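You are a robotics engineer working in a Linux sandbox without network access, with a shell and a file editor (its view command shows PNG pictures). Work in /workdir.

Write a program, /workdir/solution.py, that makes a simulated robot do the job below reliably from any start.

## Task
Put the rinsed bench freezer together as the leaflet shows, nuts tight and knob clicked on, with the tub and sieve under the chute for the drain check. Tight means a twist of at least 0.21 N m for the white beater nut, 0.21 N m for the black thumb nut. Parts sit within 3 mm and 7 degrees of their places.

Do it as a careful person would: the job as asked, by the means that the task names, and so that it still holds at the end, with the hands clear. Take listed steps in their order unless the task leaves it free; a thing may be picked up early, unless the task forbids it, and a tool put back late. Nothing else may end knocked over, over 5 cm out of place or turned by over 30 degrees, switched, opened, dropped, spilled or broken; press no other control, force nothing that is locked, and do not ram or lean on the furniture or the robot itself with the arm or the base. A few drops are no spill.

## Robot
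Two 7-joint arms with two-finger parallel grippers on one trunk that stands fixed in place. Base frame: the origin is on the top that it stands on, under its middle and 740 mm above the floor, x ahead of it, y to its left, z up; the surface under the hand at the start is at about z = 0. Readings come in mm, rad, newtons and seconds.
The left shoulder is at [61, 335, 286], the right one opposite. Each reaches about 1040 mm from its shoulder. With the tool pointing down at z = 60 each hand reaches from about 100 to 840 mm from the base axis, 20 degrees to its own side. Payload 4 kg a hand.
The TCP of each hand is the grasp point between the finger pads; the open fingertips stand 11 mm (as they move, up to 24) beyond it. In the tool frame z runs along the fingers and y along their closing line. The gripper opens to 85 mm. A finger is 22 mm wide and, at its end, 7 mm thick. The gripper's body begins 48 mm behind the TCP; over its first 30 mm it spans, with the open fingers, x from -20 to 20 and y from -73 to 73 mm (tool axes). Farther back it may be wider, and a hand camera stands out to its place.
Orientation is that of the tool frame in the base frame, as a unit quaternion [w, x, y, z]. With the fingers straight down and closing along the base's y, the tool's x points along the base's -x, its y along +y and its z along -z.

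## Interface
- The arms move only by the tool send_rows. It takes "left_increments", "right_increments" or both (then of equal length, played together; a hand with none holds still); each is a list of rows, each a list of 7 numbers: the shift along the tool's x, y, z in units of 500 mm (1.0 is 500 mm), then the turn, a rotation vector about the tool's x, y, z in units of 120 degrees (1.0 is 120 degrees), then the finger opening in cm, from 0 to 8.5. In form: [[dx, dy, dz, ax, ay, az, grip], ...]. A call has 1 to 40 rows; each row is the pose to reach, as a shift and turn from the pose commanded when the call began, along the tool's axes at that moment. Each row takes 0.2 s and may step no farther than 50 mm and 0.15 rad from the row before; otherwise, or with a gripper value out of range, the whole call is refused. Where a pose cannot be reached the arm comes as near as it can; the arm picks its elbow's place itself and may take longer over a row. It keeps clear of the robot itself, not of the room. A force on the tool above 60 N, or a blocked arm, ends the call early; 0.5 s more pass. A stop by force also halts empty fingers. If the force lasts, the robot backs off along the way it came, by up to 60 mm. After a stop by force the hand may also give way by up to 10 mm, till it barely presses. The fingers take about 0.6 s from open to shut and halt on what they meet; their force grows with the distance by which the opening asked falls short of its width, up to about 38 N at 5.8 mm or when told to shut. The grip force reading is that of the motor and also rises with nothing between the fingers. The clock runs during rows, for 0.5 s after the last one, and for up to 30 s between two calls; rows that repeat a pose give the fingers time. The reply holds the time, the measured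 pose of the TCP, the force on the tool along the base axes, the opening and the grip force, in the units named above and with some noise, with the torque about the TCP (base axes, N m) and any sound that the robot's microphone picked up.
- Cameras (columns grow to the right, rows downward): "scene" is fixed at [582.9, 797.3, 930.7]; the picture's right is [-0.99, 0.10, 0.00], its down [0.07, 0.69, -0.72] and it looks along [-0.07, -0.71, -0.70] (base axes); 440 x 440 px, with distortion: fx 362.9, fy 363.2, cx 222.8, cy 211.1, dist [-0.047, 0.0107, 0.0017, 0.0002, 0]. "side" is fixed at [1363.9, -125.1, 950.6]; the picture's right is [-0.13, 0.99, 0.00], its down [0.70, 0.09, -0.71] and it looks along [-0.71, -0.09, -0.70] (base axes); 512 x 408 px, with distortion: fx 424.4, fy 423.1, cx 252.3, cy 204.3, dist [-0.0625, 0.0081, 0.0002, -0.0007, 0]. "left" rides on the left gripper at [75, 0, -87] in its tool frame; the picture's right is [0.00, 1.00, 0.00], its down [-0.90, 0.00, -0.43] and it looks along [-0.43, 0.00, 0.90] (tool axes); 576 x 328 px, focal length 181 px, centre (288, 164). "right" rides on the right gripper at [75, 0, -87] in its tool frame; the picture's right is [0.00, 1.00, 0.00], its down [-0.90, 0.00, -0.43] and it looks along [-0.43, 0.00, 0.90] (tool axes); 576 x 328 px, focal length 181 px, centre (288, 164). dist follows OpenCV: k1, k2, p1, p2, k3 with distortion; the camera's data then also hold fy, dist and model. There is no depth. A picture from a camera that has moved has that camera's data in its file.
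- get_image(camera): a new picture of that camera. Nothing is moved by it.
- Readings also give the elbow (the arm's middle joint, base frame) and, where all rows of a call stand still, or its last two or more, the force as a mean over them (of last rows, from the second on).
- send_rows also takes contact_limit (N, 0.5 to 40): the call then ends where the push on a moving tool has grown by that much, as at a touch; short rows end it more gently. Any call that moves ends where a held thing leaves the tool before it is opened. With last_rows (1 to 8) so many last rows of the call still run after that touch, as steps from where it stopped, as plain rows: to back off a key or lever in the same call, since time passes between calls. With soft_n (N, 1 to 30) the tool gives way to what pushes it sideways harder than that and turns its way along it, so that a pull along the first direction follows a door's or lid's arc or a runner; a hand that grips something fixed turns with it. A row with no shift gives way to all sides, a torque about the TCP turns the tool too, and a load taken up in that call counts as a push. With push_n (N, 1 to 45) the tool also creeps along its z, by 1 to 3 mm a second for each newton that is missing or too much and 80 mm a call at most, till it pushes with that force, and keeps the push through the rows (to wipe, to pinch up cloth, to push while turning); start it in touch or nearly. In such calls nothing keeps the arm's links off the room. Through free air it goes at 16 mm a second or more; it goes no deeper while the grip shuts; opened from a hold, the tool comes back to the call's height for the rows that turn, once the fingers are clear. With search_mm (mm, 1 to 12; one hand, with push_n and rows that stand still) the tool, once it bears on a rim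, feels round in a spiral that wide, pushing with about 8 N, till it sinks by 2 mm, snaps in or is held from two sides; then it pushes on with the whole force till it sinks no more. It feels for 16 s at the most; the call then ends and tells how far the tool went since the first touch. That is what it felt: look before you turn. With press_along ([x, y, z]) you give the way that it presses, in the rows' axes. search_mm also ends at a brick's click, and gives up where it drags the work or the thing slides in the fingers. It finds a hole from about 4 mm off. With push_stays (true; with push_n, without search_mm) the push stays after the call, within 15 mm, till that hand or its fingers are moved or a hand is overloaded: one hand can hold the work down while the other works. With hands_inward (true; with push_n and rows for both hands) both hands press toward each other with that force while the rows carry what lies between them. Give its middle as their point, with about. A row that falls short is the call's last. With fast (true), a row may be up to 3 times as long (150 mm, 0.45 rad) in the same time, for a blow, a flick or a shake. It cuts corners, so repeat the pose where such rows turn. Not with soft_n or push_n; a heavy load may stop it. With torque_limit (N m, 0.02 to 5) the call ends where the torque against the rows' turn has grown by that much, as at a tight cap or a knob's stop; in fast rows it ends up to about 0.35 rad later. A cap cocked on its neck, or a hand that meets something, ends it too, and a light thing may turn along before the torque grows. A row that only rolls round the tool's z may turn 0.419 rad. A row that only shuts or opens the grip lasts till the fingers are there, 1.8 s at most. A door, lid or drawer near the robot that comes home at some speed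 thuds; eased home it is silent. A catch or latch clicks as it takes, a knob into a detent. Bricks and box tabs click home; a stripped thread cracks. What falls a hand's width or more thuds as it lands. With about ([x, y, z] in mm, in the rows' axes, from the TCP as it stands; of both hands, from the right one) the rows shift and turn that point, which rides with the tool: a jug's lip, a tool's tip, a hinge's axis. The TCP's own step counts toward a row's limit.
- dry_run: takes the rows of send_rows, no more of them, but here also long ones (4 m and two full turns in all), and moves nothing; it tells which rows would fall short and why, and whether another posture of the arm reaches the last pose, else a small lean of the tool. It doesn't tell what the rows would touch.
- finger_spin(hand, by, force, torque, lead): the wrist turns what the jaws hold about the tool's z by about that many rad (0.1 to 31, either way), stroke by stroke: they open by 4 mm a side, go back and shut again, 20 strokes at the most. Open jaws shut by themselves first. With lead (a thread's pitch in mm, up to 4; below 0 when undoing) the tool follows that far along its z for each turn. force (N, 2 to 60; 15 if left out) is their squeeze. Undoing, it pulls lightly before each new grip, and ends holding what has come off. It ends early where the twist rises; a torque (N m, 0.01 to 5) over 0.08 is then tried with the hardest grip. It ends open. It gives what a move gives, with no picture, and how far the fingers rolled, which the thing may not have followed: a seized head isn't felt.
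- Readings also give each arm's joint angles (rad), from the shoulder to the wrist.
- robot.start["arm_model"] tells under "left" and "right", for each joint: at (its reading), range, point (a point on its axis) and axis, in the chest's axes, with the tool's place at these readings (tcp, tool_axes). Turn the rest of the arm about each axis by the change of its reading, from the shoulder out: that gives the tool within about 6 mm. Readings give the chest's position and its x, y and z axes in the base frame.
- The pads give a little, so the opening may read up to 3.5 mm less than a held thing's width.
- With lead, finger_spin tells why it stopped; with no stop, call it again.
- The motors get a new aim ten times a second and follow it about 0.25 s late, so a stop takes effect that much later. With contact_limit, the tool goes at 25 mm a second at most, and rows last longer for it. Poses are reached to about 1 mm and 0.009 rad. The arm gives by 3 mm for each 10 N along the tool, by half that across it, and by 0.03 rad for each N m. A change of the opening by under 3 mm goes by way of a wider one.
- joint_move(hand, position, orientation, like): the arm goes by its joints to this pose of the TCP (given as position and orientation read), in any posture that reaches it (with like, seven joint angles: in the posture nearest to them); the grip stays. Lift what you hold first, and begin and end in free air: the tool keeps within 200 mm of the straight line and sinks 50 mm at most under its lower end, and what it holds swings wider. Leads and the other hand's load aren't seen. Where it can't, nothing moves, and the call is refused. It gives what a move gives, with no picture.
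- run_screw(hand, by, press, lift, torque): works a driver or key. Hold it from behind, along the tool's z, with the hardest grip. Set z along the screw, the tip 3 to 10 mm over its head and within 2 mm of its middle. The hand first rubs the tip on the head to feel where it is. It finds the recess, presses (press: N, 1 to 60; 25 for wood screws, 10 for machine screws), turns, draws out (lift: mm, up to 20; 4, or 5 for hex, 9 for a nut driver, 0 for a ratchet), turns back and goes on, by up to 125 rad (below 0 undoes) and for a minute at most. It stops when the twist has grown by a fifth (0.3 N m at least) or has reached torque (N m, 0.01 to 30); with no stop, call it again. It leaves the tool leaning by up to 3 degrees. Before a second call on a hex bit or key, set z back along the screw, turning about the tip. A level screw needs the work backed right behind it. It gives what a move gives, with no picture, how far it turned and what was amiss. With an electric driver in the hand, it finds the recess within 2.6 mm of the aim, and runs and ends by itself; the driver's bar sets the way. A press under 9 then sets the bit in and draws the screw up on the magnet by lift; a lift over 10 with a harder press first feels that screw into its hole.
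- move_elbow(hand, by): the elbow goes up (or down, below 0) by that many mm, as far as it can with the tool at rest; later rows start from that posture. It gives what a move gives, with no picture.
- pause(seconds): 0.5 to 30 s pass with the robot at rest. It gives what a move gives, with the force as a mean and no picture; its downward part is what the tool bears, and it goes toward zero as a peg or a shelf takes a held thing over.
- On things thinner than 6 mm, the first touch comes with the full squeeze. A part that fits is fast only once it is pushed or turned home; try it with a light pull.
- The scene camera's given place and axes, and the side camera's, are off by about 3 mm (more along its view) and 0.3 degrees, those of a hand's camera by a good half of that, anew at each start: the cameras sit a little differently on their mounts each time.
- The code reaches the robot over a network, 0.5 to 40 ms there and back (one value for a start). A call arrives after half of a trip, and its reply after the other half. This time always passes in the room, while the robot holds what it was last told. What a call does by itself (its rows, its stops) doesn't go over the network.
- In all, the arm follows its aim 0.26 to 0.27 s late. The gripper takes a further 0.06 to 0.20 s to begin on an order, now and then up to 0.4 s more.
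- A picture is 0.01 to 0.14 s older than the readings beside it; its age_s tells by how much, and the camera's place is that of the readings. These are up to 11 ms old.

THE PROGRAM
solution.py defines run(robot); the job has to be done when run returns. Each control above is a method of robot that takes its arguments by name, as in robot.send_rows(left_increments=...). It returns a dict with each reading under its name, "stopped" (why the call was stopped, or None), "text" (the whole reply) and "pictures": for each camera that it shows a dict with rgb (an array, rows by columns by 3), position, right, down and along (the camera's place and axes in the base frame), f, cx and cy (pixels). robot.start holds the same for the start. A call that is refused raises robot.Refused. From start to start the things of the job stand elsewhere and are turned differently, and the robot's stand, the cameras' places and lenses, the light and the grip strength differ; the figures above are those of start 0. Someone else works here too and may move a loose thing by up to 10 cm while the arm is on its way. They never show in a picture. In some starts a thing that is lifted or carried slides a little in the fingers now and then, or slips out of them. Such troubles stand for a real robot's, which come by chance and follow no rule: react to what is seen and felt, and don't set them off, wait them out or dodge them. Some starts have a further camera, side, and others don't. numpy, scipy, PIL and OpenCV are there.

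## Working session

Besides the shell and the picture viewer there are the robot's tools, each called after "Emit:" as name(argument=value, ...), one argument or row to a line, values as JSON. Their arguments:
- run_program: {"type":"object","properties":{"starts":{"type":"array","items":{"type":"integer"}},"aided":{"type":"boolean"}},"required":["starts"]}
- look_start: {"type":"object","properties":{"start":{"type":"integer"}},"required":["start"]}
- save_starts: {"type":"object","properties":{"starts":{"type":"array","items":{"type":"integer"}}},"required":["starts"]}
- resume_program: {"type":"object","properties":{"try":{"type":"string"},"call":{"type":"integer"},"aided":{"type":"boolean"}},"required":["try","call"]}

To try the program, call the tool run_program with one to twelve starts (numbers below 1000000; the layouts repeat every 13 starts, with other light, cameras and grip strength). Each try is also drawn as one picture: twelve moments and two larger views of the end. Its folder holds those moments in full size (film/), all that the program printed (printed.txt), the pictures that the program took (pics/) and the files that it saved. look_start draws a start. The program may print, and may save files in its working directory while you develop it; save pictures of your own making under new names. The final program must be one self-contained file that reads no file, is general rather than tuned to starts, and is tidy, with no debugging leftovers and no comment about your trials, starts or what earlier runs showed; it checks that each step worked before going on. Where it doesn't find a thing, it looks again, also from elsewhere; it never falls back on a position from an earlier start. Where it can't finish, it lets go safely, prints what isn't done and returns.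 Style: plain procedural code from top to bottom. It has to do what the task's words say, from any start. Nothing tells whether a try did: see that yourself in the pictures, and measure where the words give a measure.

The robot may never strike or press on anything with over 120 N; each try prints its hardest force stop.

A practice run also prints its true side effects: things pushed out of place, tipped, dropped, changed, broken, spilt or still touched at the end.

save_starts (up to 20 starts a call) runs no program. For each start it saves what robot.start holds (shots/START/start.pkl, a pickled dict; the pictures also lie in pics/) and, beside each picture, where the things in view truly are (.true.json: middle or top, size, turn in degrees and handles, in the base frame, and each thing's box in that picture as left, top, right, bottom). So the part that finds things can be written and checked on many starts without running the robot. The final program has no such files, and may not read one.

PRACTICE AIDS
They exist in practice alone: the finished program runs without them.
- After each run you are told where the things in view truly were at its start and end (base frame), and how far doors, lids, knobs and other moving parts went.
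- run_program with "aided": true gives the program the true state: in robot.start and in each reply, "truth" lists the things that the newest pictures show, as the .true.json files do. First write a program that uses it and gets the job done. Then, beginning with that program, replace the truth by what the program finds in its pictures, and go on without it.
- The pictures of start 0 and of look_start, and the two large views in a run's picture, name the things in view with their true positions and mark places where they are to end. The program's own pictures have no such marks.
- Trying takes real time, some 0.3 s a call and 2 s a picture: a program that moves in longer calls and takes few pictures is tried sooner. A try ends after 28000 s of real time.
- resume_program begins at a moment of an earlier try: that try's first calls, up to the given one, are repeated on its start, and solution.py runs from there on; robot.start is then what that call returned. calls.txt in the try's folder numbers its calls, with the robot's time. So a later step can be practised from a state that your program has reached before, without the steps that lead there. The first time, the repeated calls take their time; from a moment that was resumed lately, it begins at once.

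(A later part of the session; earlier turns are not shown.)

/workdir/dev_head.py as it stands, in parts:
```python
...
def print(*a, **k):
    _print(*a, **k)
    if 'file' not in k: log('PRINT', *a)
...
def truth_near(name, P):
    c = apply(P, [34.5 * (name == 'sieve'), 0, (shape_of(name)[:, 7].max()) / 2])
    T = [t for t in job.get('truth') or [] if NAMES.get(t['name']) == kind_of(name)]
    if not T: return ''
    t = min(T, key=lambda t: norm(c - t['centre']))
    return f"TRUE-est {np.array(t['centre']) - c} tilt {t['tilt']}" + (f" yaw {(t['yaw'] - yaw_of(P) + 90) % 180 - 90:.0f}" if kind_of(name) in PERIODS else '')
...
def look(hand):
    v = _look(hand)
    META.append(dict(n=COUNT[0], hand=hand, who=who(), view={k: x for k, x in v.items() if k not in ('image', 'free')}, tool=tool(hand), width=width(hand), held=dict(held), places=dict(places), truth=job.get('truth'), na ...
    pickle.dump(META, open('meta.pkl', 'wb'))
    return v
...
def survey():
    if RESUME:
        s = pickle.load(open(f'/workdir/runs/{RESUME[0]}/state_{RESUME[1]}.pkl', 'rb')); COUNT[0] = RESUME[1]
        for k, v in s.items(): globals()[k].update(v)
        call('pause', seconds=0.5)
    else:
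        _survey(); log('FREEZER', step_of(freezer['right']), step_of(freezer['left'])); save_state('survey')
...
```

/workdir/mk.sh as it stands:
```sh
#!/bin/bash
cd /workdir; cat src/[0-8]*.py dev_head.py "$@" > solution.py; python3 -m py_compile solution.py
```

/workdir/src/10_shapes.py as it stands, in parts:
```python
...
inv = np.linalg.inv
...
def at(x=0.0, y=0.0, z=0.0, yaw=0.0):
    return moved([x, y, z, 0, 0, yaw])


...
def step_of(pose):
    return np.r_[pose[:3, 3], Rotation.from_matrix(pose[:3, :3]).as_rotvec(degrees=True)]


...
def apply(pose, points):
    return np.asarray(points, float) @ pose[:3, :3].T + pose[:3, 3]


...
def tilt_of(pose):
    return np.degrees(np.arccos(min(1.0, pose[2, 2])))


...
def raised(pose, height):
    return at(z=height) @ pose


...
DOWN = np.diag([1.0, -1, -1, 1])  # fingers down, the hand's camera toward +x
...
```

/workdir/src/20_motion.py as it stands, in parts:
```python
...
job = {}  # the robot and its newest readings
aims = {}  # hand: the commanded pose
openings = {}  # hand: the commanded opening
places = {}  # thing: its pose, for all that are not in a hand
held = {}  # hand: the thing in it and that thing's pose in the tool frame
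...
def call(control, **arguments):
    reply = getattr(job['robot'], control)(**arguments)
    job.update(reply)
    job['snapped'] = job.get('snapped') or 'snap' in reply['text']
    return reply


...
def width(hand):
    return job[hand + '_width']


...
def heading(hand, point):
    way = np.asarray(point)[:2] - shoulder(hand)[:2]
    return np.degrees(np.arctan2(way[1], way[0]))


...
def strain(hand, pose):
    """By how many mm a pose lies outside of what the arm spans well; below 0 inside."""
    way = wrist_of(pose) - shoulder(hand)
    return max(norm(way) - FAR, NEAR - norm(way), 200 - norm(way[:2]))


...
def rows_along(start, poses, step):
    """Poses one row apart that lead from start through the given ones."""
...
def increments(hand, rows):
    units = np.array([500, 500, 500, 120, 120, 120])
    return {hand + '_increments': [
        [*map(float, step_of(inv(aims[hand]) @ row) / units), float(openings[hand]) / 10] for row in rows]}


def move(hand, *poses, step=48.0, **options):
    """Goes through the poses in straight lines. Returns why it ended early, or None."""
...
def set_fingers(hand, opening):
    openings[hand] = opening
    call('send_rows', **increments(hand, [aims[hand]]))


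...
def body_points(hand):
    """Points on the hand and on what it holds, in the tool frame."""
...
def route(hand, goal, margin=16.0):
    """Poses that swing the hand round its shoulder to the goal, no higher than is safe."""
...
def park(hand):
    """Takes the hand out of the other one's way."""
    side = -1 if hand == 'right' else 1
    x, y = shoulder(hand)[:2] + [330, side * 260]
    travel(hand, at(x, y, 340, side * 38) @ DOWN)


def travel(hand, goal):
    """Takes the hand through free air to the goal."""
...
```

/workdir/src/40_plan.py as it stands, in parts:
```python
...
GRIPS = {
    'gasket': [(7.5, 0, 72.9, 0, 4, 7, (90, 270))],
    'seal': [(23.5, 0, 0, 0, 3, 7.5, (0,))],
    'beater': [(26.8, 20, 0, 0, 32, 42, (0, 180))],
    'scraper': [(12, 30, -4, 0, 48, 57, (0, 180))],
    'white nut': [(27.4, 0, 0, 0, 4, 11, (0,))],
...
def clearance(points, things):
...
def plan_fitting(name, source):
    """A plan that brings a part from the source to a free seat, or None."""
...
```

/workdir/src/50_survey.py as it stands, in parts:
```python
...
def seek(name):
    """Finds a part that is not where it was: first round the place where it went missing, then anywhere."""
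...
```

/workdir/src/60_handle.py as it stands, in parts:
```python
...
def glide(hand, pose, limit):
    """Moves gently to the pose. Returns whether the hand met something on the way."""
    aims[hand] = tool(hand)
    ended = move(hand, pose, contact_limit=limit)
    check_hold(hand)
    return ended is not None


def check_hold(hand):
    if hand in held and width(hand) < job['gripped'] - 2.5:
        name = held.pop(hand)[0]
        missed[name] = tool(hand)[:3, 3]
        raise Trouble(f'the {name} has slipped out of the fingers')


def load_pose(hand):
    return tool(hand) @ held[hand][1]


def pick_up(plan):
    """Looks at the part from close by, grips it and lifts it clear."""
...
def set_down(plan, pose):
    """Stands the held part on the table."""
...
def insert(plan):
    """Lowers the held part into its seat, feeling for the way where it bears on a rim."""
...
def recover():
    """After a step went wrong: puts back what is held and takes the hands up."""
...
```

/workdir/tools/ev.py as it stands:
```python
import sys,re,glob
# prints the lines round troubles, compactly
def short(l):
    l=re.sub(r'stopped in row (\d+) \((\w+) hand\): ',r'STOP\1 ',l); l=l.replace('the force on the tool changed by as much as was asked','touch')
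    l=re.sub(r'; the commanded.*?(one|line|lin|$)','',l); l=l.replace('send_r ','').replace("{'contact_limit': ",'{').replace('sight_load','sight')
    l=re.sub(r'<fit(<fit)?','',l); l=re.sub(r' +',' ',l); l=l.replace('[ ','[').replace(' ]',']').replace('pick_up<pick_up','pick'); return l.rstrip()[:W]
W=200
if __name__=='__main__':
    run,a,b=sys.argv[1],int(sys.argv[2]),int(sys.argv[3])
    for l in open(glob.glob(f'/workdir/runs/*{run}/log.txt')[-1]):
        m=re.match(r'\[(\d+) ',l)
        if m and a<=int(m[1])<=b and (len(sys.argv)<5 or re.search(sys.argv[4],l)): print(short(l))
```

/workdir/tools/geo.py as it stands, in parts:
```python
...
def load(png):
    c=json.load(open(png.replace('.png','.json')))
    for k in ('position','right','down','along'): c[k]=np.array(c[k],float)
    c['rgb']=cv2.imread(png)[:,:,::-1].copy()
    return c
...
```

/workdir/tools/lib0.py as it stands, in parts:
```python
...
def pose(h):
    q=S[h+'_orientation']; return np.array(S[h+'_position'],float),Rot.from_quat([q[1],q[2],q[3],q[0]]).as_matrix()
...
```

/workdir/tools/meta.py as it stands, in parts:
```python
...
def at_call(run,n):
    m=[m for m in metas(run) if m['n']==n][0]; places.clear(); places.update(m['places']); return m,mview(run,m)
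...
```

```bash
cd /workdir && ls runs/015_start20/film; grep -v "^[0-9]* [0-9.]* s [a-z_]*$" runs/015_start20/calls.txt | head; cat > /tmp/a.py <<'EOF'
import sys; sys.path.insert(0,'/workdir/tools')
from meta import *
s=pickle.load(open('/workdir/runs/015_start20/state_225.pkl','rb'))
for k,v in s.items(): globals()[k].update(v) if k in globals() else None
job['chest position']=np.array([0,0,286.]); job['right_width']=50
m,v=at_call('015_start20',244)
openings['right']=49.6
print(step_of(aims['right']), step_of(m['tool']))
for P in route('right',m['tool']):
    pts=apply(P,body_points('right'))
    print(P[:3,3], round(tilt_of(P@DOWN)), round(clearance(pts,{'tub':places['tub']}),1))
EOF
python3 /tmp/a.py
```

```text
00_0s.png
01_28s.png
02_70s.png
03_127s.png
04_158s.png
05_229s.png
06_297s.png
07_423s.png
08_525s.png
09_650s.png
10_907s.png
11_976s.png
[ 392.1  -588.2   339.7  -170.02   58.41   -0.18] [445.8  163.6   65.9  156.08  89.65  -0.18]
[ 412.81 -572.81  339.7 ] 0 99.0
[ 432.83 -555.87  329.56] 0 99.0
[ 452.05 -537.41  319.42] 0 99.0
[ 470.36 -517.47  309.28] 0 99.0
[ 487.66 -496.09  299.14] 0 99.0
[ 503.83 -473.33  289.  ] 0 99.0
[ 518.78 -449.24  278.86] 0 99.0
[ 532.41 -423.89  268.71] 0 99.0
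[ 544.61 -397.36  258.57] 0 99.0
[ 555.3  -369.72  248.43] 0 99.0
[ 564.39 -341.07  238.29] 0 99.0
[ 571.81 -311.5   228.15] 0 99.0
[ 577.46 -281.1   218.01] 0 99.0
[ 581.28 -249.99  207.87] 0 99.0
[ 583.21 -218.27  197.73] 0 99.0
[ 583.19 -186.07  187.59] 0 99.0
[ 581.18 -153.49  177.45] 0 99.0
[ 577.12 -120.68  167.31] 0 99.0
[570.98 -87.74 157.17] 0 99.0
[562.74 -54.83 147.03] 0 99.0
[552.39 -22.07 136.89] 0 99.0
[539.9   10.41 126.74] 0 99.0
[525.28  42.45 116.6 ] 0 99.0
[508.54  73.94 106.46] 0 99.0
[489.69 104.71  96.32] 0 99.0
[468.77 134.65  90.32] 0 99.0
[445.8  163.6   76.04] 0 99.0
```

```bash
cd /workdir && cat > ex8.py <<'EOF'
RESUME = ('015_start10', 58)
def run(robot):
    job.update(robot.start, robot=robot)
    survey()
    print(job['arm_model']['right']['range'])
    hand='right'
    for tips, turn in ((4,0),(4,7.5),(4,3.7),(2.5,0),(2.5,7.5),(1.2,0),(1.2,7.5),(1.2,3.7)):
        GRIPS['gasket']=[(7.5,0,72.9,0,tips,7,(90,270))]
        plan=plan_fitting('gasket',places['gasket']); job['plan']=plan
        plan['start']=plan['start']@at(yaw=turn)
        try:
            pick_up(plan)
            w=width(hand); gf=job['right_grasp_force']
            move(hand,raised(aims[hand],25)); move(hand,raised(aims[hand],-25))
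            check_hold(hand)
            look(hand)
            print(tips,turn,'held',job['gripped'],w,width(hand),gf,truth_near('gasket',load_pose(hand)))
            set_down(plan,plan['start'])
        except Trouble as t:
            print(tips,turn,t,job['gripped'])
            recover(); seek('gasket')
EOF
./mk.sh ex8.py
```

```text
(no output)
```

Emit:
resume_program(
  try="015_start10",
  call=58,
  aided=true,
)

```text
start 10: the program crashed; ended at 152 s after 44 calls; force stops 0; side effects: none; picture: runs/016_start10/film.png
truly, at the start (base frame, mm): shaft seal middle [526.0, -362.0, 6.0], turned 150.0 degrees; lid gasket middle [318.0, -411.0, 5.0], turned 90.0 degrees; small beater middle [490.0, -469.0, 26.0], turned 141.0 degrees; scraper middle [587.0, -621.0, 41.0], turned 90.0 degrees; scraper middle [587.0, -567.0, 41.0], turned 90.0 degrees; barrel lid middle [398.0, -708.0, 12.0], turned 120.0 degrees; feed hopper middle [272.0, -41.0, 29.0], turned -134.0 degrees; finger guard middle [381.0, 142.0, 11.0], turned 89.0 degrees; hopper cover middle [293.0, 256.0, 13.0], turned -27.0 degrees; outlet gate middle [586.0, -504.0, 58.0], turned 90.0 degrees; drip pan middle [563.0, -100.0, 10.0], turned 82.0 degrees; drain tub middle [548.0, 50.0, 27.0], turned 93.0 degrees; small sieve middle [415.0, 7.0, 18.0], turned 85.0 degrees; outlet chute middle [506.0, 148.0, 14.0], turned 4.0 degrees; white beater nut middle [629.0, -229.0, 9.0], turned -160.0 degrees; black thumb nut middle [280.0, 80.0, 9.0], turned -60.0 degrees
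truly, at the end (base frame, mm): shaft seal middle [526.0, -362.0, 6.0], turned 150.0 degrees; lid gasket middle [317.0, -412.0, 5.0], turned 89.0 degrees; small beater middle [490.0, -469.0, 26.0], turned 141.0 degrees; scraper middle [587.0, -621.0, 41.0], turned 90.0 degrees; scraper middle [587.0, -567.0, 41.0], turned 90.0 degrees; barrel lid middle [398.0, -708.0, 12.0], turned 120.0 degrees; feed hopper middle [272.0, -41.0, 29.0], turned -134.0 degrees; finger guard middle [381.0, 142.0, 11.0], turned 89.0 degrees; hopper cover middle [293.0, 256.0, 13.0], turned -27.0 degrees; outlet gate middle [586.0, -504.0, 58.0], turned 90.0 degrees; drip pan middle [563.0, -100.0, 10.0], turned 82.0 degrees; drain tub middle [548.0, 50.0, 27.0], turned 93.0 degrees; small sieve middle [415.0, 7.0, 18.0], turned 85.0 degrees; outlet chute middle [506.0, 148.0, 14.0], turned 4.0 degrees; white beater nut middle [629.0, -229.0, 9.0], turned -160.0 degrees; black thumb nut middle [280.0, 80.0, 9.0], turned -60.0 degrees
[[-3.05433, 3.05433], [-2.19911, 2.19911], [-3.05433, 3.05433], [0.03491, 2.53073], [-3.05433, 3.05433], [-2.04204, 2.04204], [-3.05433, 3.05433]]
4 0 the gasket has slipped out of the fingers 8.8
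4 7.5 the gasket has slipped out of the fingers 6.9
4 3.7 the gasket has slipped out of the fingers 8.3
Traceback (most recent call last):
  File "solution.py", line 1416, in run
    plan['start']=plan['start']@at(yaw=turn)
                  ~~~~^^^^^^^^^
TypeError: 'NoneType' object is not subscriptable
```

```bash
cd /workdir && cat > ex8.py <<'EOF'
RESUME = ('015_start10', 58)
def run(robot):
    job.update(robot.start, robot=robot)
    survey()
    hand='right'
    for tips, turn in ((3,0),(3,7.5),(2,0),(2,7.5),(1,0),(1,7.5),(1,3.7)):
        plan=plan_fitting('gasket',places['gasket']); job['plan']=plan
        plan['start']=plan['start']@at(yaw=turn); plan['grip']=raised(plan['grip'],tips-4)
        try:
            pick_up(plan)
            w=width(hand); gf=job['right_grasp_force']
            move(hand,raised(aims[hand],25)); move(hand,raised(aims[hand],-25))
            check_hold(hand)
            look(hand)
            print(tips,turn,'held',job['gripped'],w,width(hand),gf,truth_near('gasket',load_pose(hand)))
            set_down(plan,plan['start'])
        except Trouble as t:
            print(tips,turn,t,job['gripped'],job['right_grasp_force'])
            recover(); seek('gasket')
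EOF
./mk.sh ex8.py
```

```text
(no output)
```

Emit:
resume_program(
  try="015_start10",
  call=58,
  aided=true,
)

```text
start 10: the program ran to its end; ended at 221 s after 100 calls; force stops 0; side effects: none; picture: runs/017_start10/film.png
truly, at the start (base frame, mm): shaft seal middle [526.0, -362.0, 6.0], turned 150.0 degrees; lid gasket middle [318.0, -411.0, 5.0], turned 90.0 degrees; small beater middle [490.0, -469.0, 26.0], turned 141.0 degrees; scraper middle [587.0, -621.0, 41.0], turned 90.0 degrees; scraper middle [587.0, -567.0, 41.0], turned 90.0 degrees; barrel lid middle [398.0, -708.0, 12.0], turned 120.0 degrees; feed hopper middle [272.0, -41.0, 29.0], turned -134.0 degrees; finger guard middle [381.0, 142.0, 11.0], turned 89.0 degrees; hopper cover middle [293.0, 256.0, 13.0], turned -27.0 degrees; outlet gate middle [586.0, -504.0, 58.0], turned 90.0 degrees; drip pan middle [563.0, -100.0, 10.0], turned 82.0 degrees; drain tub middle [548.0, 50.0, 27.0], turned 93.0 degrees; small sieve middle [415.0, 7.0, 18.0], turned 85.0 degrees; outlet chute middle [506.0, 148.0, 14.0], turned 4.0 degrees; white beater nut middle [629.0, -229.0, 9.0], turned -160.0 degrees; black thumb nut middle [280.0, 80.0, 9.0], turned -60.0 degrees
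truly, at the end (base frame, mm): shaft seal middle [526.0, -362.0, 6.0], turned 150.0 degrees; lid gasket middle [319.0, -413.0, 5.0], turned 86.0 degrees; small beater middle [490.0, -469.0, 26.0], turned 141.0 degrees; scraper middle [587.0, -621.0, 41.0], turned 90.0 degrees; scraper middle [587.0, -567.0, 41.0], turned 90.0 degrees; barrel lid middle [398.0, -708.0, 12.0], turned 120.0 degrees; feed hopper middle [272.0, -41.0, 29.0], turned -134.0 degrees; finger guard middle [381.0, 142.0, 11.0], turned 89.0 degrees; hopper cover middle [293.0, 256.0, 13.0], turned -27.0 degrees; outlet gate middle [586.0, -504.0, 58.0], turned 90.0 degrees; drip pan middle [563.0, -100.0, 10.0], turned 82.0 degrees; drain tub middle [548.0, 50.0, 27.0], turned 93.0 degrees; small sieve middle [415.0, 7.0, 18.0], turned 85.0 degrees; outlet chute middle [506.0, 148.0, 14.0], turned 4.0 degrees; white beater nut middle [629.0, -229.0, 9.0], turned -160.0 degrees; black thumb nut middle [280.0, 80.0, 9.0], turned -60.0 degrees
3 0 the gasket has slipped out of the fingers 8.8 29.9
3 7.5 the gasket has slipped out of the fingers 7.3 29.7
2 0 the gasket has slipped out of the fingers 8.7 29.3
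2 7.5 the gasket has slipped out of the fingers 7.5 29.4
1 0 the gasket has slipped out of the fingers 8.6 30.2
1 7.5 the gasket has slipped out of the fingers 7.1 29.5
1 3.7 the gasket has slipped out of the fingers 8.0 29.9
```

```bash
cd /workdir && python3 tools/ev.py 017_start10 59 400 'set_fingers<pick|glide<set_down' | cut -c1-140
```

```text
[66 108s] . set_fingers<pick r [317.5 -483.6 27.2] w 8.8 F [0.1 -0.6 0.4]
[80 125s] . set_fingers<pick r [327.1 -482.2 27.5] w 7.3 F [-1.1 -0.3 0.4]
[94 143s] . set_fingers<pick r [317.1 -483.6 27.3] w 8.7 F [-0.4 -0.1 -0.3]
[108 160s] . set_fingers<pick r [325.6 -482.5 25.2] w 7.5 F [0.3 0. -1.3]
[122 178s] . set_fingers<pick r [315.8 -482.6 27.] w 8.6 F [-0.5 -0.4 -0.4]
[136 195s] . set_fingers<pick r [326.3 -483.2 26.8] w 7.1 F [-0.4 -1. -0.5]
[150 212s] . set_fingers<pick r [322.9 -484.2 24.8] w 8.0 F [0.3 -0.2 0.]
```

```bash
cd /workdir && cat > ex8.py <<'EOF'
RESUME = ('015_start10', 58)
def run(robot):
    job.update(robot.start, robot=robot)
    survey()
    hand='right'
    plan=plan_fitting('gasket',places['gasket']); job['plan']=plan
    grip=raised(plan['grip'],-1.5); pose=plan['start']
    openings[hand]=plan['opening']
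    travel(hand, raised(pose@grip, 25)); glide(hand,pose@grip,6); set_fingers(hand,0)
    for k in range(12):
        r=call('pause',seconds=1); look(hand)
        t=[t for t in job['truth'] if t['name']=='lid gasket'][0]
        print(k,job['right_position'],width(hand),job['right_grasp_force'],r['right_wrist_force'],r['right_torque'],t['centre'],t['tilt'],t.get('foot_top_z'))
        e=move(hand,raised(aims[hand],3))
        if e: print(e)
EOF
./mk.sh ex8.py
```

```text
(no output)
```

Emit:
resume_program(
  try="015_start10",
  call=58,
  aided=true,
)

```text
start 10: the program ran to its end; ended at 146 s after 53 calls; force stops 0; side effects: none; picture: runs/018_start10/film.png
truly, at the start (base frame, mm): shaft seal middle [526.0, -362.0, 6.0], turned 150.0 degrees; lid gasket middle [318.0, -411.0, 5.0], turned 90.0 degrees; small beater middle [490.0, -469.0, 26.0], turned 141.0 degrees; scraper middle [587.0, -621.0, 41.0], turned 90.0 degrees; scraper middle [587.0, -567.0, 41.0], turned 90.0 degrees; barrel lid middle [398.0, -708.0, 12.0], turned 120.0 degrees; feed hopper middle [272.0, -41.0, 29.0], turned -134.0 degrees; finger guard middle [381.0, 142.0, 11.0], turned 89.0 degrees; hopper cover middle [293.0, 256.0, 13.0], turned -27.0 degrees; outlet gate middle [586.0, -504.0, 58.0], turned 90.0 degrees; drip pan middle [563.0, -100.0, 10.0], turned 82.0 degrees; drain tub middle [548.0, 50.0, 27.0], turned 93.0 degrees; small sieve middle [415.0, 7.0, 18.0], turned 85.0 degrees; outlet chute middle [506.0, 148.0, 14.0], turned 4.0 degrees; white beater nut middle [629.0, -229.0, 9.0], turned -160.0 degrees; black thumb nut middle [280.0, 80.0, 9.0], turned -60.0 degrees
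truly, at the end (base frame, mm): shaft seal middle [526.0, -362.0, 6.0], turned 150.0 degrees; lid gasket middle [319.0, -413.0, 5.0], turned 89.0 degrees; small beater middle [490.0, -469.0, 26.0], turned 141.0 degrees; scraper middle [587.0, -621.0, 41.0], turned 90.0 degrees; scraper middle [587.0, -567.0, 41.0], turned 90.0 degrees; barrel lid middle [398.0, -708.0, 12.0], turned 120.0 degrees; feed hopper middle [272.0, -41.0, 29.0], turned -134.0 degrees; finger guard middle [381.0, 142.0, 11.0], turned 89.0 degrees; hopper cover middle [293.0, 256.0, 13.0], turned -27.0 degrees; outlet gate middle [586.0, -504.0, 58.0], turned 90.0 degrees; drip pan middle [563.0, -100.0, 10.0], turned 82.0 degrees; drain tub middle [548.0, 50.0, 27.0], turned 93.0 degrees; small sieve middle [415.0, 7.0, 18.0], turned 85.0 degrees; outlet chute middle [506.0, 148.0, 14.0], turned 4.0 degrees; white beater nut middle [629.0, -229.0, 9.0], turned -160.0 degrees; black thumb nut middle [280.0, 80.0, 9.0], turned -60.0 degrees
0 [318.7, -483.7, 27.0] 8.7 37.1 [-0.2, 0.8, 0.2] [0.04, -0.05, -0.02] [319.0, -411.0, 5.0] 0 [0.0, 10.0]
1 [319.3, -483.1, 29.0] 8.7 36.7 [-0.2, -0.3, -0.6] [-0.04, 0.01, 0.04] [319.0, -410.0, 7.0] 0 [2.0, 12.0]
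2 [319.1, -483.1, 32.0] 8.7 37.2 [0.6, 0.6, -0.6] [-0.08, -0.03, -0.03] [319.0, -411.0, 8.0] 2 [1.0, 15.0]
3 [318.8, -483.1, 35.2] 8.7 37.4 [-1.0, 0.9, -1.7] [-0.14, -0.01, -0.02] [319.0, -411.0, 10.0] 3 [0.0, 19.0]
4 [318.6, -483.5, 38.0] 9.3 37.0 [0.2, 1.2, -2.6] [-0.16, 0.0, -0.03] [319.0, -411.0, 11.0] 4 [0.0, 22.0]
5 [318.4, -483.4, 40.1] 9.3 37.0 [0.5, -2.5, -6.5] [-0.21, -0.06, -0.06] [319.0, -411.0, 12.0] 5 [0.0, 24.0]
6 [318.6, -483.5, 41.7] 9.3 36.6 [-1.6, 0.4, -11.4] [-0.18, -0.02, -0.05] [319.0, -411.0, 12.0] 6 [-1.0, 26.0]
7 [319.1, -483.8, 42.8] 9.3 37.4 [-0.2, -3.0, -16.1] [-0.18, -0.03, 0.04] [319.0, -412.0, 13.0] 6 [-1.0, 27.0]
8 [319.4, -484.1, 45.7] 8.7 36.6 [-0.9, -4.0, -17.2] [-0.14, 0.05, 0.08] [319.0, -412.0, 13.0] 7 [-1.0, 27.0]
stopped in row 1 (right hand): the held thing left the tool; the commanded pose is now the measured one
9 [320.6, -482.7, 54.3] 0.0 29.8 [0.0, 0.4, -0.5] [-0.01, 0.02, 0.0] [319.0, -413.0, 5.0] 0 [0.0, 10.0]
10 [320.7, -482.6, 57.2] 0.0 29.6 [-0.7, -0.5, 0.3] [-0.03, 0.02, -0.03] [319.0, -413.0, 5.0] 0 [0.0, 10.0]
11 [320.8, -482.6, 60.3] 0.0 29.7 [-0.1, 0.2, 0.1] [-0.01, -0.02, -0.01] [319.0, -413.0, 5.0] 0 [0.0, 10.0]
```

```bash
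cd /workdir && cat > ex8.py <<'EOF'
RESUME = ('015_start6', 58)
def run(robot):
    job.update(robot.start, robot=robot)
    survey()
    hand='right'
    plan=plan_fitting('gasket',places['gasket']); job['plan']=plan
    pick_up(plan)
    goal=raised(plan['end'],24)@inv(held[hand][1])
    poses=route(hand,goal)
    rows=rows_along(aims[hand],poses,48)
    for r in rows:
        e=move(hand,r)
        print(r[:3,3],round(tilt_of(r@DOWN)),'->',np.array(job['right_position']),np.array(job['right_joint angles']).round(2).tolist(),job['right_wrist_force'],e)
EOF
./mk.sh ex8.py
```

```text
(no output)
```

Emit:
resume_program(
  try="015_start6",
  call=58,
)

```text
start 6: the program ran to its end; ended at 123 s after 22 calls; force stops 0; side effects: sf gasket is still touched; picture: runs/019_start6/film.png
truly, at the start (base frame, mm): shaft seal middle [486.0, -544.0, 6.0], turned -179.0 degrees; lid gasket middle [321.0, -433.0, 5.0], turned 103.0 degrees; small beater middle [513.0, -417.0, 26.0], turned 96.0 degrees; scraper middle [554.0, -676.0, 41.0], turned 89.0 degrees; scraper middle [555.0, -622.0, 41.0], turned 89.0 degrees; barrel lid middle [350.0, -747.0, 12.0], turned -6.0 degrees; feed hopper middle [377.0, -82.0, 29.0], turned 110.0 degrees; finger guard middle [280.0, 199.0, 11.0], turned -21.0 degrees; hopper cover middle [411.0, 255.0, 13.0], turned 97.0 degrees; outlet gate middle [556.0, -558.0, 58.0], turned 89.0 degrees; drip pan middle [517.0, -101.0, 10.0], turned -92.0 degrees; drain tub middle [531.0, 41.0, 27.0], turned -11.0 degrees; small sieve middle [197.0, -42.0, 18.0], turned -164.0 degrees; outlet chute middle [395.0, 114.0, 14.0], turned 120.0 degrees; white beater nut middle [625.0, -197.0, 9.0], turned -175.0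 degrees; black thumb nut middle [628.0, 29.0, 9.0], turned -80.0 degrees
truly, at the end (base frame, mm): shaft seal middle [486.0, -544.0, 6.0], turned -179.0 degrees; lid gasket middle [347.0, -405.0, 216.0], turned 127.0 degrees; small beater middle [513.0, -417.0, 26.0], turned 96.0 degrees; scraper middle [554.0, -676.0, 41.0], turned 89.0 degrees; scraper middle [555.0, -622.0, 41.0], turned 89.0 degrees; barrel lid middle [350.0, -747.0, 12.0], turned -6.0 degrees; feed hopper middle [377.0, -82.0, 29.0], turned 110.0 degrees; finger guard middle [280.0, 199.0, 11.0], turned -21.0 degrees; hopper cover middle [411.0, 255.0, 13.0], turned 97.0 degrees; outlet gate middle [556.0, -558.0, 58.0], turned 89.0 degrees; drip pan middle [517.0, -101.0, 10.0], turned -92.0 degrees; drain tub middle [531.0, 41.0, 27.0], turned -11.0 degrees; small sieve middle [197.0, -42.0, 18.0], turned -164.0 degrees; outlet chute middle [395.0, 114.0, 14.0], turned 120.0 degrees; white beater nut middle [625.0, -197.0, 9.0], turned -175.0 degrees; black thumb nut middle [628.0, 29.0, 9.0], turned -80.0 degrees
[ 302.7 -502.9  105. ] 0 -> [ 303.9 -502.8  106.5] [-0.25, 0.34, 0.47, 2.28, -0.3, 0.57, 0.68] [0.0, -0.2, 0.0] None
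[ 302.7 -502.9  151.6] 0 -> [ 303.9 -502.5  153. ] [-0.18, 0.22, 0.53, 2.22, -0.18, 0.74, 0.56] [0.5, 0.7, -1.7] None
[ 302.7 -502.9  198.2] 0 -> [ 302.9 -501.9  200.4] [-0.13, 0.12, 0.55, 2.13, -0.09, 0.91, 0.47] [-0.8, 0.3, -1.1] None
[ 302.7 -502.9  244.7] 0 -> [ 302.1 -501.8  246.3] [-0.11, 0.04, 0.54, 2.04, -0.03, 1.07, 0.4] [-0.1, -0.6, -0.6] None
[ 317.3 -479.8  244.7] 0 -> [ 317.4 -479.9  246. ] [-0.06, 0.04, 0.5, 2.03, -0.02, 1.07, 0.34] [-0.5, -0.1, -1.0] None
[ 329.8 -455.4  244.7] 0 -> [ 324.8 -472.3  251.3] [-0.01, 0.04, 0.46, 2.02, 0.03, 1.08, 0.26] [-11.2, -28.3, 10.5] None
[ 339.9 -429.9  232.7] 0 -> [ 329.2 -474.8  239.7] [0.04, 0.05, 0.41, 2.05, 0.14, 1.02, 0.2] [1.5, -1.5, -0.4] stopped in row 2 (right hand): the arm was blocked; the commanded pose is now the measured one
[ 347.7 -403.7  228.5] 0 -> [ 332.9 -473.2  241.9] [0.07, 0.05, 0.37, 2.06, 0.22, 1.02, 0.12] [1.5, -4.0, -0.5] stopped in row 2 (right hand): the arm was blocked; the commanded pose is now the measured one
[ 353.  -376.9  245. ] 0 -> [ 340.  -466.9  260.3] [0.1, 0.04, 0.32, 2.02, 0.28, 1.08, 0.07] [2.1, -2.4, 1.5] stopped in row 3 (right hand): the arm was blocked; the commanded pose is now the measured one
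[ 355.8 -349.7  245. ] 0 -> [ 345.5 -460.6  271.4] [0.14, 0.02, 0.27, 2.02, 0.35, 1.1, 0.01] [1.4, -4.4, 1.9] stopped in row 3 (right hand): the arm was blocked; the commanded pose is now the measured one
[ 356.1 -322.4  245. ] 0 -> [ 354.4 -455.   280.1] [0.17, 0.02, 0.22, 2.01, 0.41, 1.12, -0.03] [1.6, -1.2, 0.4] stopped in row 3 (right hand): the arm was blocked; the commanded pose is now the measured one
```

```bash
cd /workdir && n=$(grep "PICK lid" runs/015_start8/log.txt | head -1 | sed 's/\[\([0-9]*\) .*/\1/'); python3 tools/ev.py 015_start8 $n $((n+26)) | grep -v "travel<pick"; echo; python3 tools/ev.py 015_start4 236 248; python3 tools/ev.py 015_start4 59 64;  python3 tools/ev.py 015_start2 106 113
```

```text
[200 334s] FIT white nut inspect [-0.8 0.1 0.5 0. 0.7 0.] 0.64 TRUE-est [-1. 0.1 1.] tilt 0
[200 334s] STATE 200 white nut
[200 334s] PICK lid right lean 0 rolls -31 13 open 64 51 [405.1 -682.7 0.] -> [356. -250.1 178.]
[203 339s] FIT lid settle<pick [-0.1 -0. 0. 0. 0. -0.5] 0.49 TRUE-est [-1. 0.8 -0.] tilt 0 yaw 0
[205 342s] . glide<pick r {6} [412.9 -647.8 31.5] w 64.0 F [0.7 0.3 -0.4]
[206 344s] . set_fingers<pick r [413.4 -647.3 31.6] w 41.5 F [1.3 0.1 -0.6]
[208 345s] FIT lid sight<pick [-1. -0.7 2.9 -1.1 0.2 0.2] 0.41 TRUE-est [1. 1.8 -0.] tilt 0 yaw 0
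[209 346s] . pick r [413.5 -647. 61.6] w 41.5 F [-0.7 0. -1.2] load [49.3 -432.3 30.] t0
[210 350s] . travel<carry<insert r [320.4 -250.8 249.6] w 41.5 F [1. -0.1 -1.8] load [0.5 -0.7 217.7] t0
[212 351s] FIT lid sight<carry<insert [0.3 -0.3 0.7 -0.5 5.2 -0.6] 0.29 TRUE-est [-2. 2.2 -2.6] tilt 5 yaw 2
[213 352s] . glide<insert r {5} [319.8 -249.3 239.1] w 41.5 F [-0.2 0. -0.7] load [0.3 0.7 207.6] t0
[214 354s] . glide<insert r {5} [319.7 -249.5 231.7] w 41.1 F [0.6 -0.2 -0.6] load [0.2 0.4 200.2] t0 STOP1 touch
[215 358s] . press<insert r {'push_n': 8, 'search_mm': 3} [319.9 -250. 217.9] w 41.1 F [0. -0.5 -0.1] load [3.5 -4.3 190.8] t8 STOP2 it sank and bears again, or is held from two sides the right tool w
[216 359s] . glide<insert r {5} [320.2 -250. 217.] w 41.1 F [-0.2 -0.9 0.2] load [3.8 -4.5 189.9] t8 STOP1 touch
[217 372s] . press<insert r {'push_n': 8, 'search_mm': 3} [328.9 -256.3 208.3] w 40.0 F [-0.2 -0.1 0.8] load [12.3 -7.8 180.5] t6 STOP2 it sank and bears again, or is held from two sides the right too
[218 374s] . set_fingers<let_go r [328.9 -256.3 208.4] w 51.6 F [-0.4 0.5 0.5]
[219 375s] . glide<let_go r {8} [328.6 -256.4 228.4] w 51.6 F [-0.8 -1. -0.7]
[220 376s] . inspect r [328.9 -256.4 258.2] w 51.6 F [-0.1 0. 0.]
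[222 377s] FIT lid inspect [0.3 -3.5 -1.6 0.3 -0.6 2.3] 0.24 TRUE-est [10. -0.9 0.] tilt 0 yaw 7
[222 377s] STATE 222 lid
[222 377s] PICK black nut 1 right lean 0 rolls -1 2 open 49.6 36.6 [476.4 107.8 0.] -> [375.8 -159.1 189.6]
[225 382s] FIT black nut 1 settle<pick [0.2 -0.4 0. -0. -0. -0.] 0.68 TRUE-est [-0.9 0.4 -0.] tilt 0

[236 393s] . travel<pick r [20.5 189.4 66.9] w 49.4 F [-0.5 -0.1 -0.1] right hand out of reach, approached as far as the arm can: row 1 (row 1: the arm would meet the other arm; short by 34.0 mm and 0
[237 395s] . straighten<travel<pick_up r joint_ [20. 189.4 66.7] w 49.4 F [0.5 0.6 -0.4]
[238 396s] . travel<pick r [20.1 189.3 66.7] w 49.4 F [0.1 -0.2 -0.5] right hand out of reach, approached as far as the arm can: row 1 (row 1: the arm would meet the robot's body; short by 19.0 mm and
[239 396s] . travel<pick r [20.2 189. 68.5] w 49.4 F [-0.4 -0.8 0.] right hand out of reach, approached as far as the arm can: row 1 (row 1: the arm would meet the other arm; short by 31.0 mm and 0.0 
[240 397s] . straighten<travel<pick_up r joint_ [20.2 189. 68.4] w 49.4 F [-0.9 0.8 0.5]
[241 398s] . travel<pick r [20.2 188.9 68.4] w 49.4 F [0.2 0.6 0.2] right hand out of reach, approached as far as the arm can: row 1 (row 1: the arm would meet the robot's body; short by 19.0 mm and 0
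[242 398s] . travel<pick r [20.2 189.2 69.5] w 49.4 F [0.2 -0.5 0.6] right hand out of reach, approached as far as the arm can: row 1 (row 1: the arm would meet the other arm; short by 28.0 mm and 0.0
[243 399s] . straighten<travel<pick_up r joint_ [20.2 189.1 69.4] w 49.4 F [0.1 0.5 -0.2]
[244 400s] . travel<pick r [20.2 189.1 69.4] w 49.4 F [-0.7 -0.3 -0.4] right hand out of reach, approached as far as the arm can: row 1 (row 1: the arm would meet the robot's body; short by 17.0 mm an
[244 400s] PRINT Trying again: the right hand does not get to [19. 207. 55.]
[245 401s] . set_fingers<recover r [20.2 189.1 69.4] w 57.5 F [0.2 0. -0.2]
[246 402s] . glide<recover r {10} [20.1 189.1 69.4] w 57.5 F [0.4 0.3 0.4] right hand out of reach, approached as far as the arm can: row 1 (row 1: the arm would meet the other arm; short by 41.0 mm a
[246 402s] PICK black nut 2 right lean 0 rolls -4 -6 open 49.6 36.6 [19.1 207.3 -0.] -> [435.8 -189.3 189.6]
[247 403s] . travel<pick r [18.7 133.8 68.1] w 49.5 F [-0.2 0. -0.1]
[60 132s] FIT gasket settle<pick [-0.3 -0.3 0. 0. 0. -0.] 0.9 TRUE-est [-0.5 0.7 -0.] tilt 0
[61 134s] . travel<pick r [489.5 -376.3 52.] w 29.7 F [-0.9 -0.3 -0.5]
[62 136s] . glide<pick r {6} [490.2 -377.8 33.4] w 29.7 F [-1. 0. 1.6] STOP1 touch
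[62 136s] PRINT Trying again: the fingers met something on their way to the gasket
[63 137s] . set_fingers<recover r [490.3 -377.7 32.6] w 37.7 F [0. 0.1 0.]
[64 139s] . glide<recover r {10} [489.1 -378.5 73.4] w 37.7 F [-0.4 0.8 0.8]
[107 188s] FIT seal inspect [-1.6 -0.9 -0.6 0. 0.6 0.] 0.48 TRUE-est [-0.8 0.6 -0.] tilt 0
[107 188s] STATE 107 seal
[107 188s] PICK beater right lean 0 rolls -31 75 open 48.8 35.8 [490. -463.9 -0.] -> [355.8 -250.6 98.]
[108 190s] . travel<pick r [442.7 -407.3 147.9] w 48.3 F [0.1 -0.6 0.6]
[110 192s] FIT beater settle<pick [-0.5 -1.1 0. 0. 0. 0.2] 0.62 TRUE-est [-0.1 0.6 -0.] tilt 0 yaw -0
[111 193s] . travel<pick r [488.5 -460.8 89.2] w 48.6 F [0.8 0.6 0.4]
[112 195s] . glide<pick r {6} [490.9 -464.9 61.2] w 48.6 F [-0.5 -0.9 1.9] STOP1 touch
[112 195s] PRINT Trying again: the fingers met something on their way to the beater
[113 197s] . set_fingers<recover r [490.9 -464.8 60.2] w 56.5 F [0.2 -0.3 -0.6]
```

```bash
cd /workdir && python3 -c "
from PIL import Image
import glob
fs=['shots/4/pics/000_scene.png']+sorted(glob.glob('runs/015_start4/film/*'))[8:9]
print(fs, glob.glob('shots/4/pics/*'))
ims=[Image.open(f).convert('RGB') for f in fs]
ims=[i.resize((int(i.width*800/i.height),800),Image.LANCZOS) for i in ims]
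o=Image.new('RGB',(sum(i.width for i in ims),800)); x=0
for i in ims: o.paste(i,(x,0)); x+=i.width
o.save('view/m.png')"
```

```text
['shots/4/pics/000_scene.png', 'runs/015_start4/film/08_272s.png'] ['shots/4/pics/000_scene.png', 'shots/4/pics/000_left.json', 'shots/4/pics/000_left.png', 'shots/4/pics/000_side.true.json', 'shots/4/pics/000_scene.json', 'shots/4/pics/000_scene.true.json', 'shots/4/pics/000_right.true.json', 'shots/4/pics/000_right.png', 'shots/4/pics/000_left.true.json', 'shots/4/pics/000_side.json', 'shots/4/pics/000_right.json', 'shots/4/pics/000_side.png']
```

View /workdir/view/m.png

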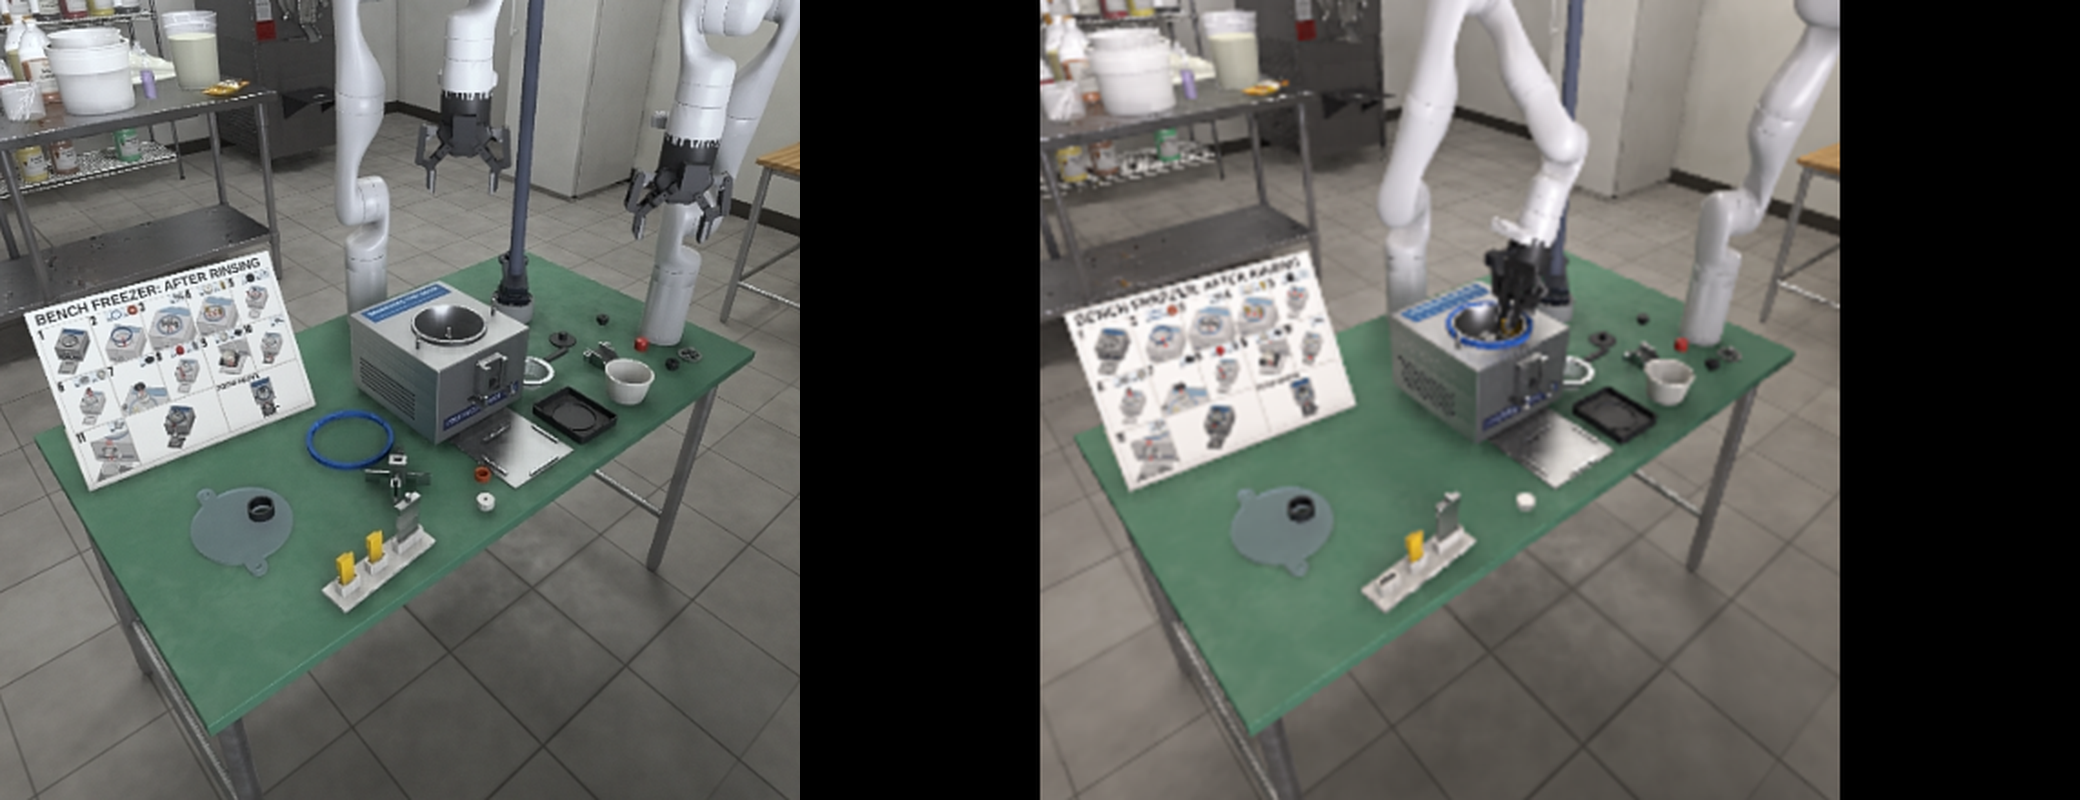

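```bash
cd /workdir && cat > ex8.py <<'EOF'
RESUME = ('015_start4', 58)
def run(robot):
    job.update(robot.start, robot=robot)
    survey()
    hand='right'
    park('left')
    travel(hand, at(200,120,260,70)@DOWN)
    first=True
    for roll in (0,90,-90,150):
      print('roll',roll,'columns x=-120..160 step 40')
      for y in range(40,301,40):
        line=''
        for x in range(-120,161,40):
            p=np.array([x,y,27.]); P=at(*p,heading(hand,p)+roll)@DOWN
            if strain(hand,P)>0: line+='  . '; continue
            r=robot.dry_run(**increments(hand,[raised(P,170),raised(P,60),P]))
            t=r['text']
            if first or (x,y,roll)==(0,200,0): print({k:v for k,v in r.items() if not k.startswith(('left','right','chest'))}); first=False
            line+='  '+('A' if 'other arm' in t else '')+('B' if 'body' in t else '')+('' if 'other arm' in t or 'body' in t else 'x' if 'short by' in t else 'o'); line+=' '*(-len(line)%4)
        print(f'{y:4d}',line)
EOF
./mk.sh ex8.py
```

```text
(no output)
```

Emit:
resume_program(
  try="015_start4",
  call=58,
)

```text
start 4: the program crashed; ended at 132 s after 0 calls; force stops 0; side effects: none; picture: runs/020_start4/film.png
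truly, at the start (base frame, mm): shaft seal middle [564.0, -68.0, 6.0], turned -101.0 degrees; lid gasket middle [490.0, -303.0, 5.0], turned 135.0 degrees; small beater middle [590.0, -207.0, 26.0], turned -179.0 degrees; scraper middle [815.0, -254.0, 41.0], turned 140.0 degrees; scraper middle [774.0, -220.0, 41.0], turned 140.0 degrees; barrel lid middle [707.0, -437.0, 12.0], turned 43.0 degrees; feed hopper middle [183.0, -79.0, 29.0], turned -81.0 degrees; finger guard middle [143.0, 377.0, 11.0], turned 109.0 degrees; hopper cover middle [114.0, 108.0, 13.0], turned -167.0 degrees; outlet gate middle [725.0, -179.0, 58.0], turned 140.0 degrees; drip pan middle [387.0, 103.0, 10.0], turned 133.0 degrees; drain tub middle [298.0, 212.0, 27.0], turned 128.0 degrees; small sieve middle [252.0, 47.0, 18.0], turned 136.0 degrees; outlet chute middle [186.0, 183.0, 14.0], turned 134.0 degrees; white beater nut middle [632.0, -63.0, 9.0], turned 51.0 degrees; black thumb nut middle [195.0, 326.0, 9.0], turned -66.0 degrees
truly, at the end (base frame, mm): shaft seal middle [564.0, -68.0, 6.0], turned -101.0 degrees; lid gasket middle [490.0, -303.0, 5.0], turned 135.0 degrees; small beater middle [590.0, -207.0, 26.0], turned -179.0 degrees; scraper middle [815.0, -254.0, 41.0], turned 140.0 degrees; scraper middle [774.0, -220.0, 41.0], turned 140.0 degrees; barrel lid middle [707.0, -437.0, 12.0], turned 43.0 degrees; feed hopper middle [183.0, -79.0, 29.0], turned -81.0 degrees; finger guard middle [143.0, 377.0, 11.0], turned 109.0 degrees; hopper cover middle [114.0, 108.0, 13.0], turned -167.0 degrees; outlet gate middle [725.0, -179.0, 58.0], turned 140.0 degrees; drip pan middle [387.0, 103.0, 10.0], turned 133.0 degrees; drain tub middle [298.0, 212.0, 27.0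], turned 128.0 degrees; small sieve middle [252.0, 47.0, 18.0], turned 136.0 degrees; outlet chute middle [186.0, 183.0, 14.0], turned 134.0 degrees; white beater nut middle [632.0, -63.0, 9.0], turned 51.0 degrees; black thumb nut middle [195.0, 326.0, 9.0], turned -66.0 degrees
Traceback (most recent call last):
  File "solution.py", line 1410, in run
    survey()
    ~~~~~~^^
  File "solution.py", line 1390, in survey
    s = pickle.load(open(f'/workdir/runs/{RESUME[0]}/state_{RESUME[1]}.pkl', 'rb')); COUNT[0] = RESUME[1]
                    ~~~~^^^^^^^^^^^^^^^^^^^^^^^^^^^^^^^^^^^^^^^^^^^^^^^^^^^^^^^^^^
FileNotFoundError: [Errno 2] No such file or directory: '/workdir/runs/015_start4/state_58.pkl'
```

```bash
cd /workdir && grep "STATE.*survey" runs/015_start*/log.txt | sed 's/.*start//;s/\/log.*STATE//' | tr '\n' ';'; n=$(grep "STATE.*survey" runs/015_start4/log.txt | awk '{print $4}'); sed -i "s/58)/$n)/" ex8.py; ./mk.sh ex8.py; cat /tmp/plan.py
```

```text
10 58 survey;11 58 survey;12 58 survey;14 58 survey;16 58 survey;18 58 survey;2 58 survey;20 58 survey;4 56 survey;6 58 survey;8 58 survey;9 58 survey;exec(open('/workdir/tools/lib.py').read())
def desc(p): return 'NONE' if p is None else f"{p['hand'][0]}{tilt_of(p['grip']@DOWN):.0f} {roll_of(p['hand'],p['start']@p['grip']):.0f}/{roll_of(p['hand'],p['end']@p['grip']):.0f}"
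for n in map(int,sys.argv[1:]):
    job.update(pickle.load(open(f'/workdir/shots/{n}/start.pkl','rb')))
    S=loads(n); T=truth_of(n); places.clear(); fitted.clear(); freezer.update(S['freezer']); places['freezer']=F=S['freezer']['right']; places['stand']=at(); tints.clear()
    t=time.time(); map_table(S['table']); print('== start',n,'missing',[k for k in PARTS if k not in places],f'{time.time()-t:.0f}s',[(k,step_of(inv(places['rack'])@places[k])[[0,1,5]].round(1)) for k in ('scraper 1','scraper 2','gate') if k in places])
    out=[]
    for name in PARTS:
        t=time.time(); s=name+':'
        for o in lying_on(name):
            p=plan_aside(o); s+=f' [{o} aside {desc(p)} {p["end"][:2,3].round()}]'; places[o]=p['end']
        p=plan_fitting(name,places[name])
        if p is None:
            p=plan_aside(name); s+=f' [aside {desc(p)} {p and p["end"][:2,3].round()}]'
            if p: places[name]=p['end']; p=plan_fitting(name,places[name])
        out.append(s+desc(p)+(f' ({time.time()-t:.0f}s)' if time.time()-t>2 else ''))
        if p: places[name]=p['end']; fitted[name]=p
    print(' | '.join(out),flush=True)
```

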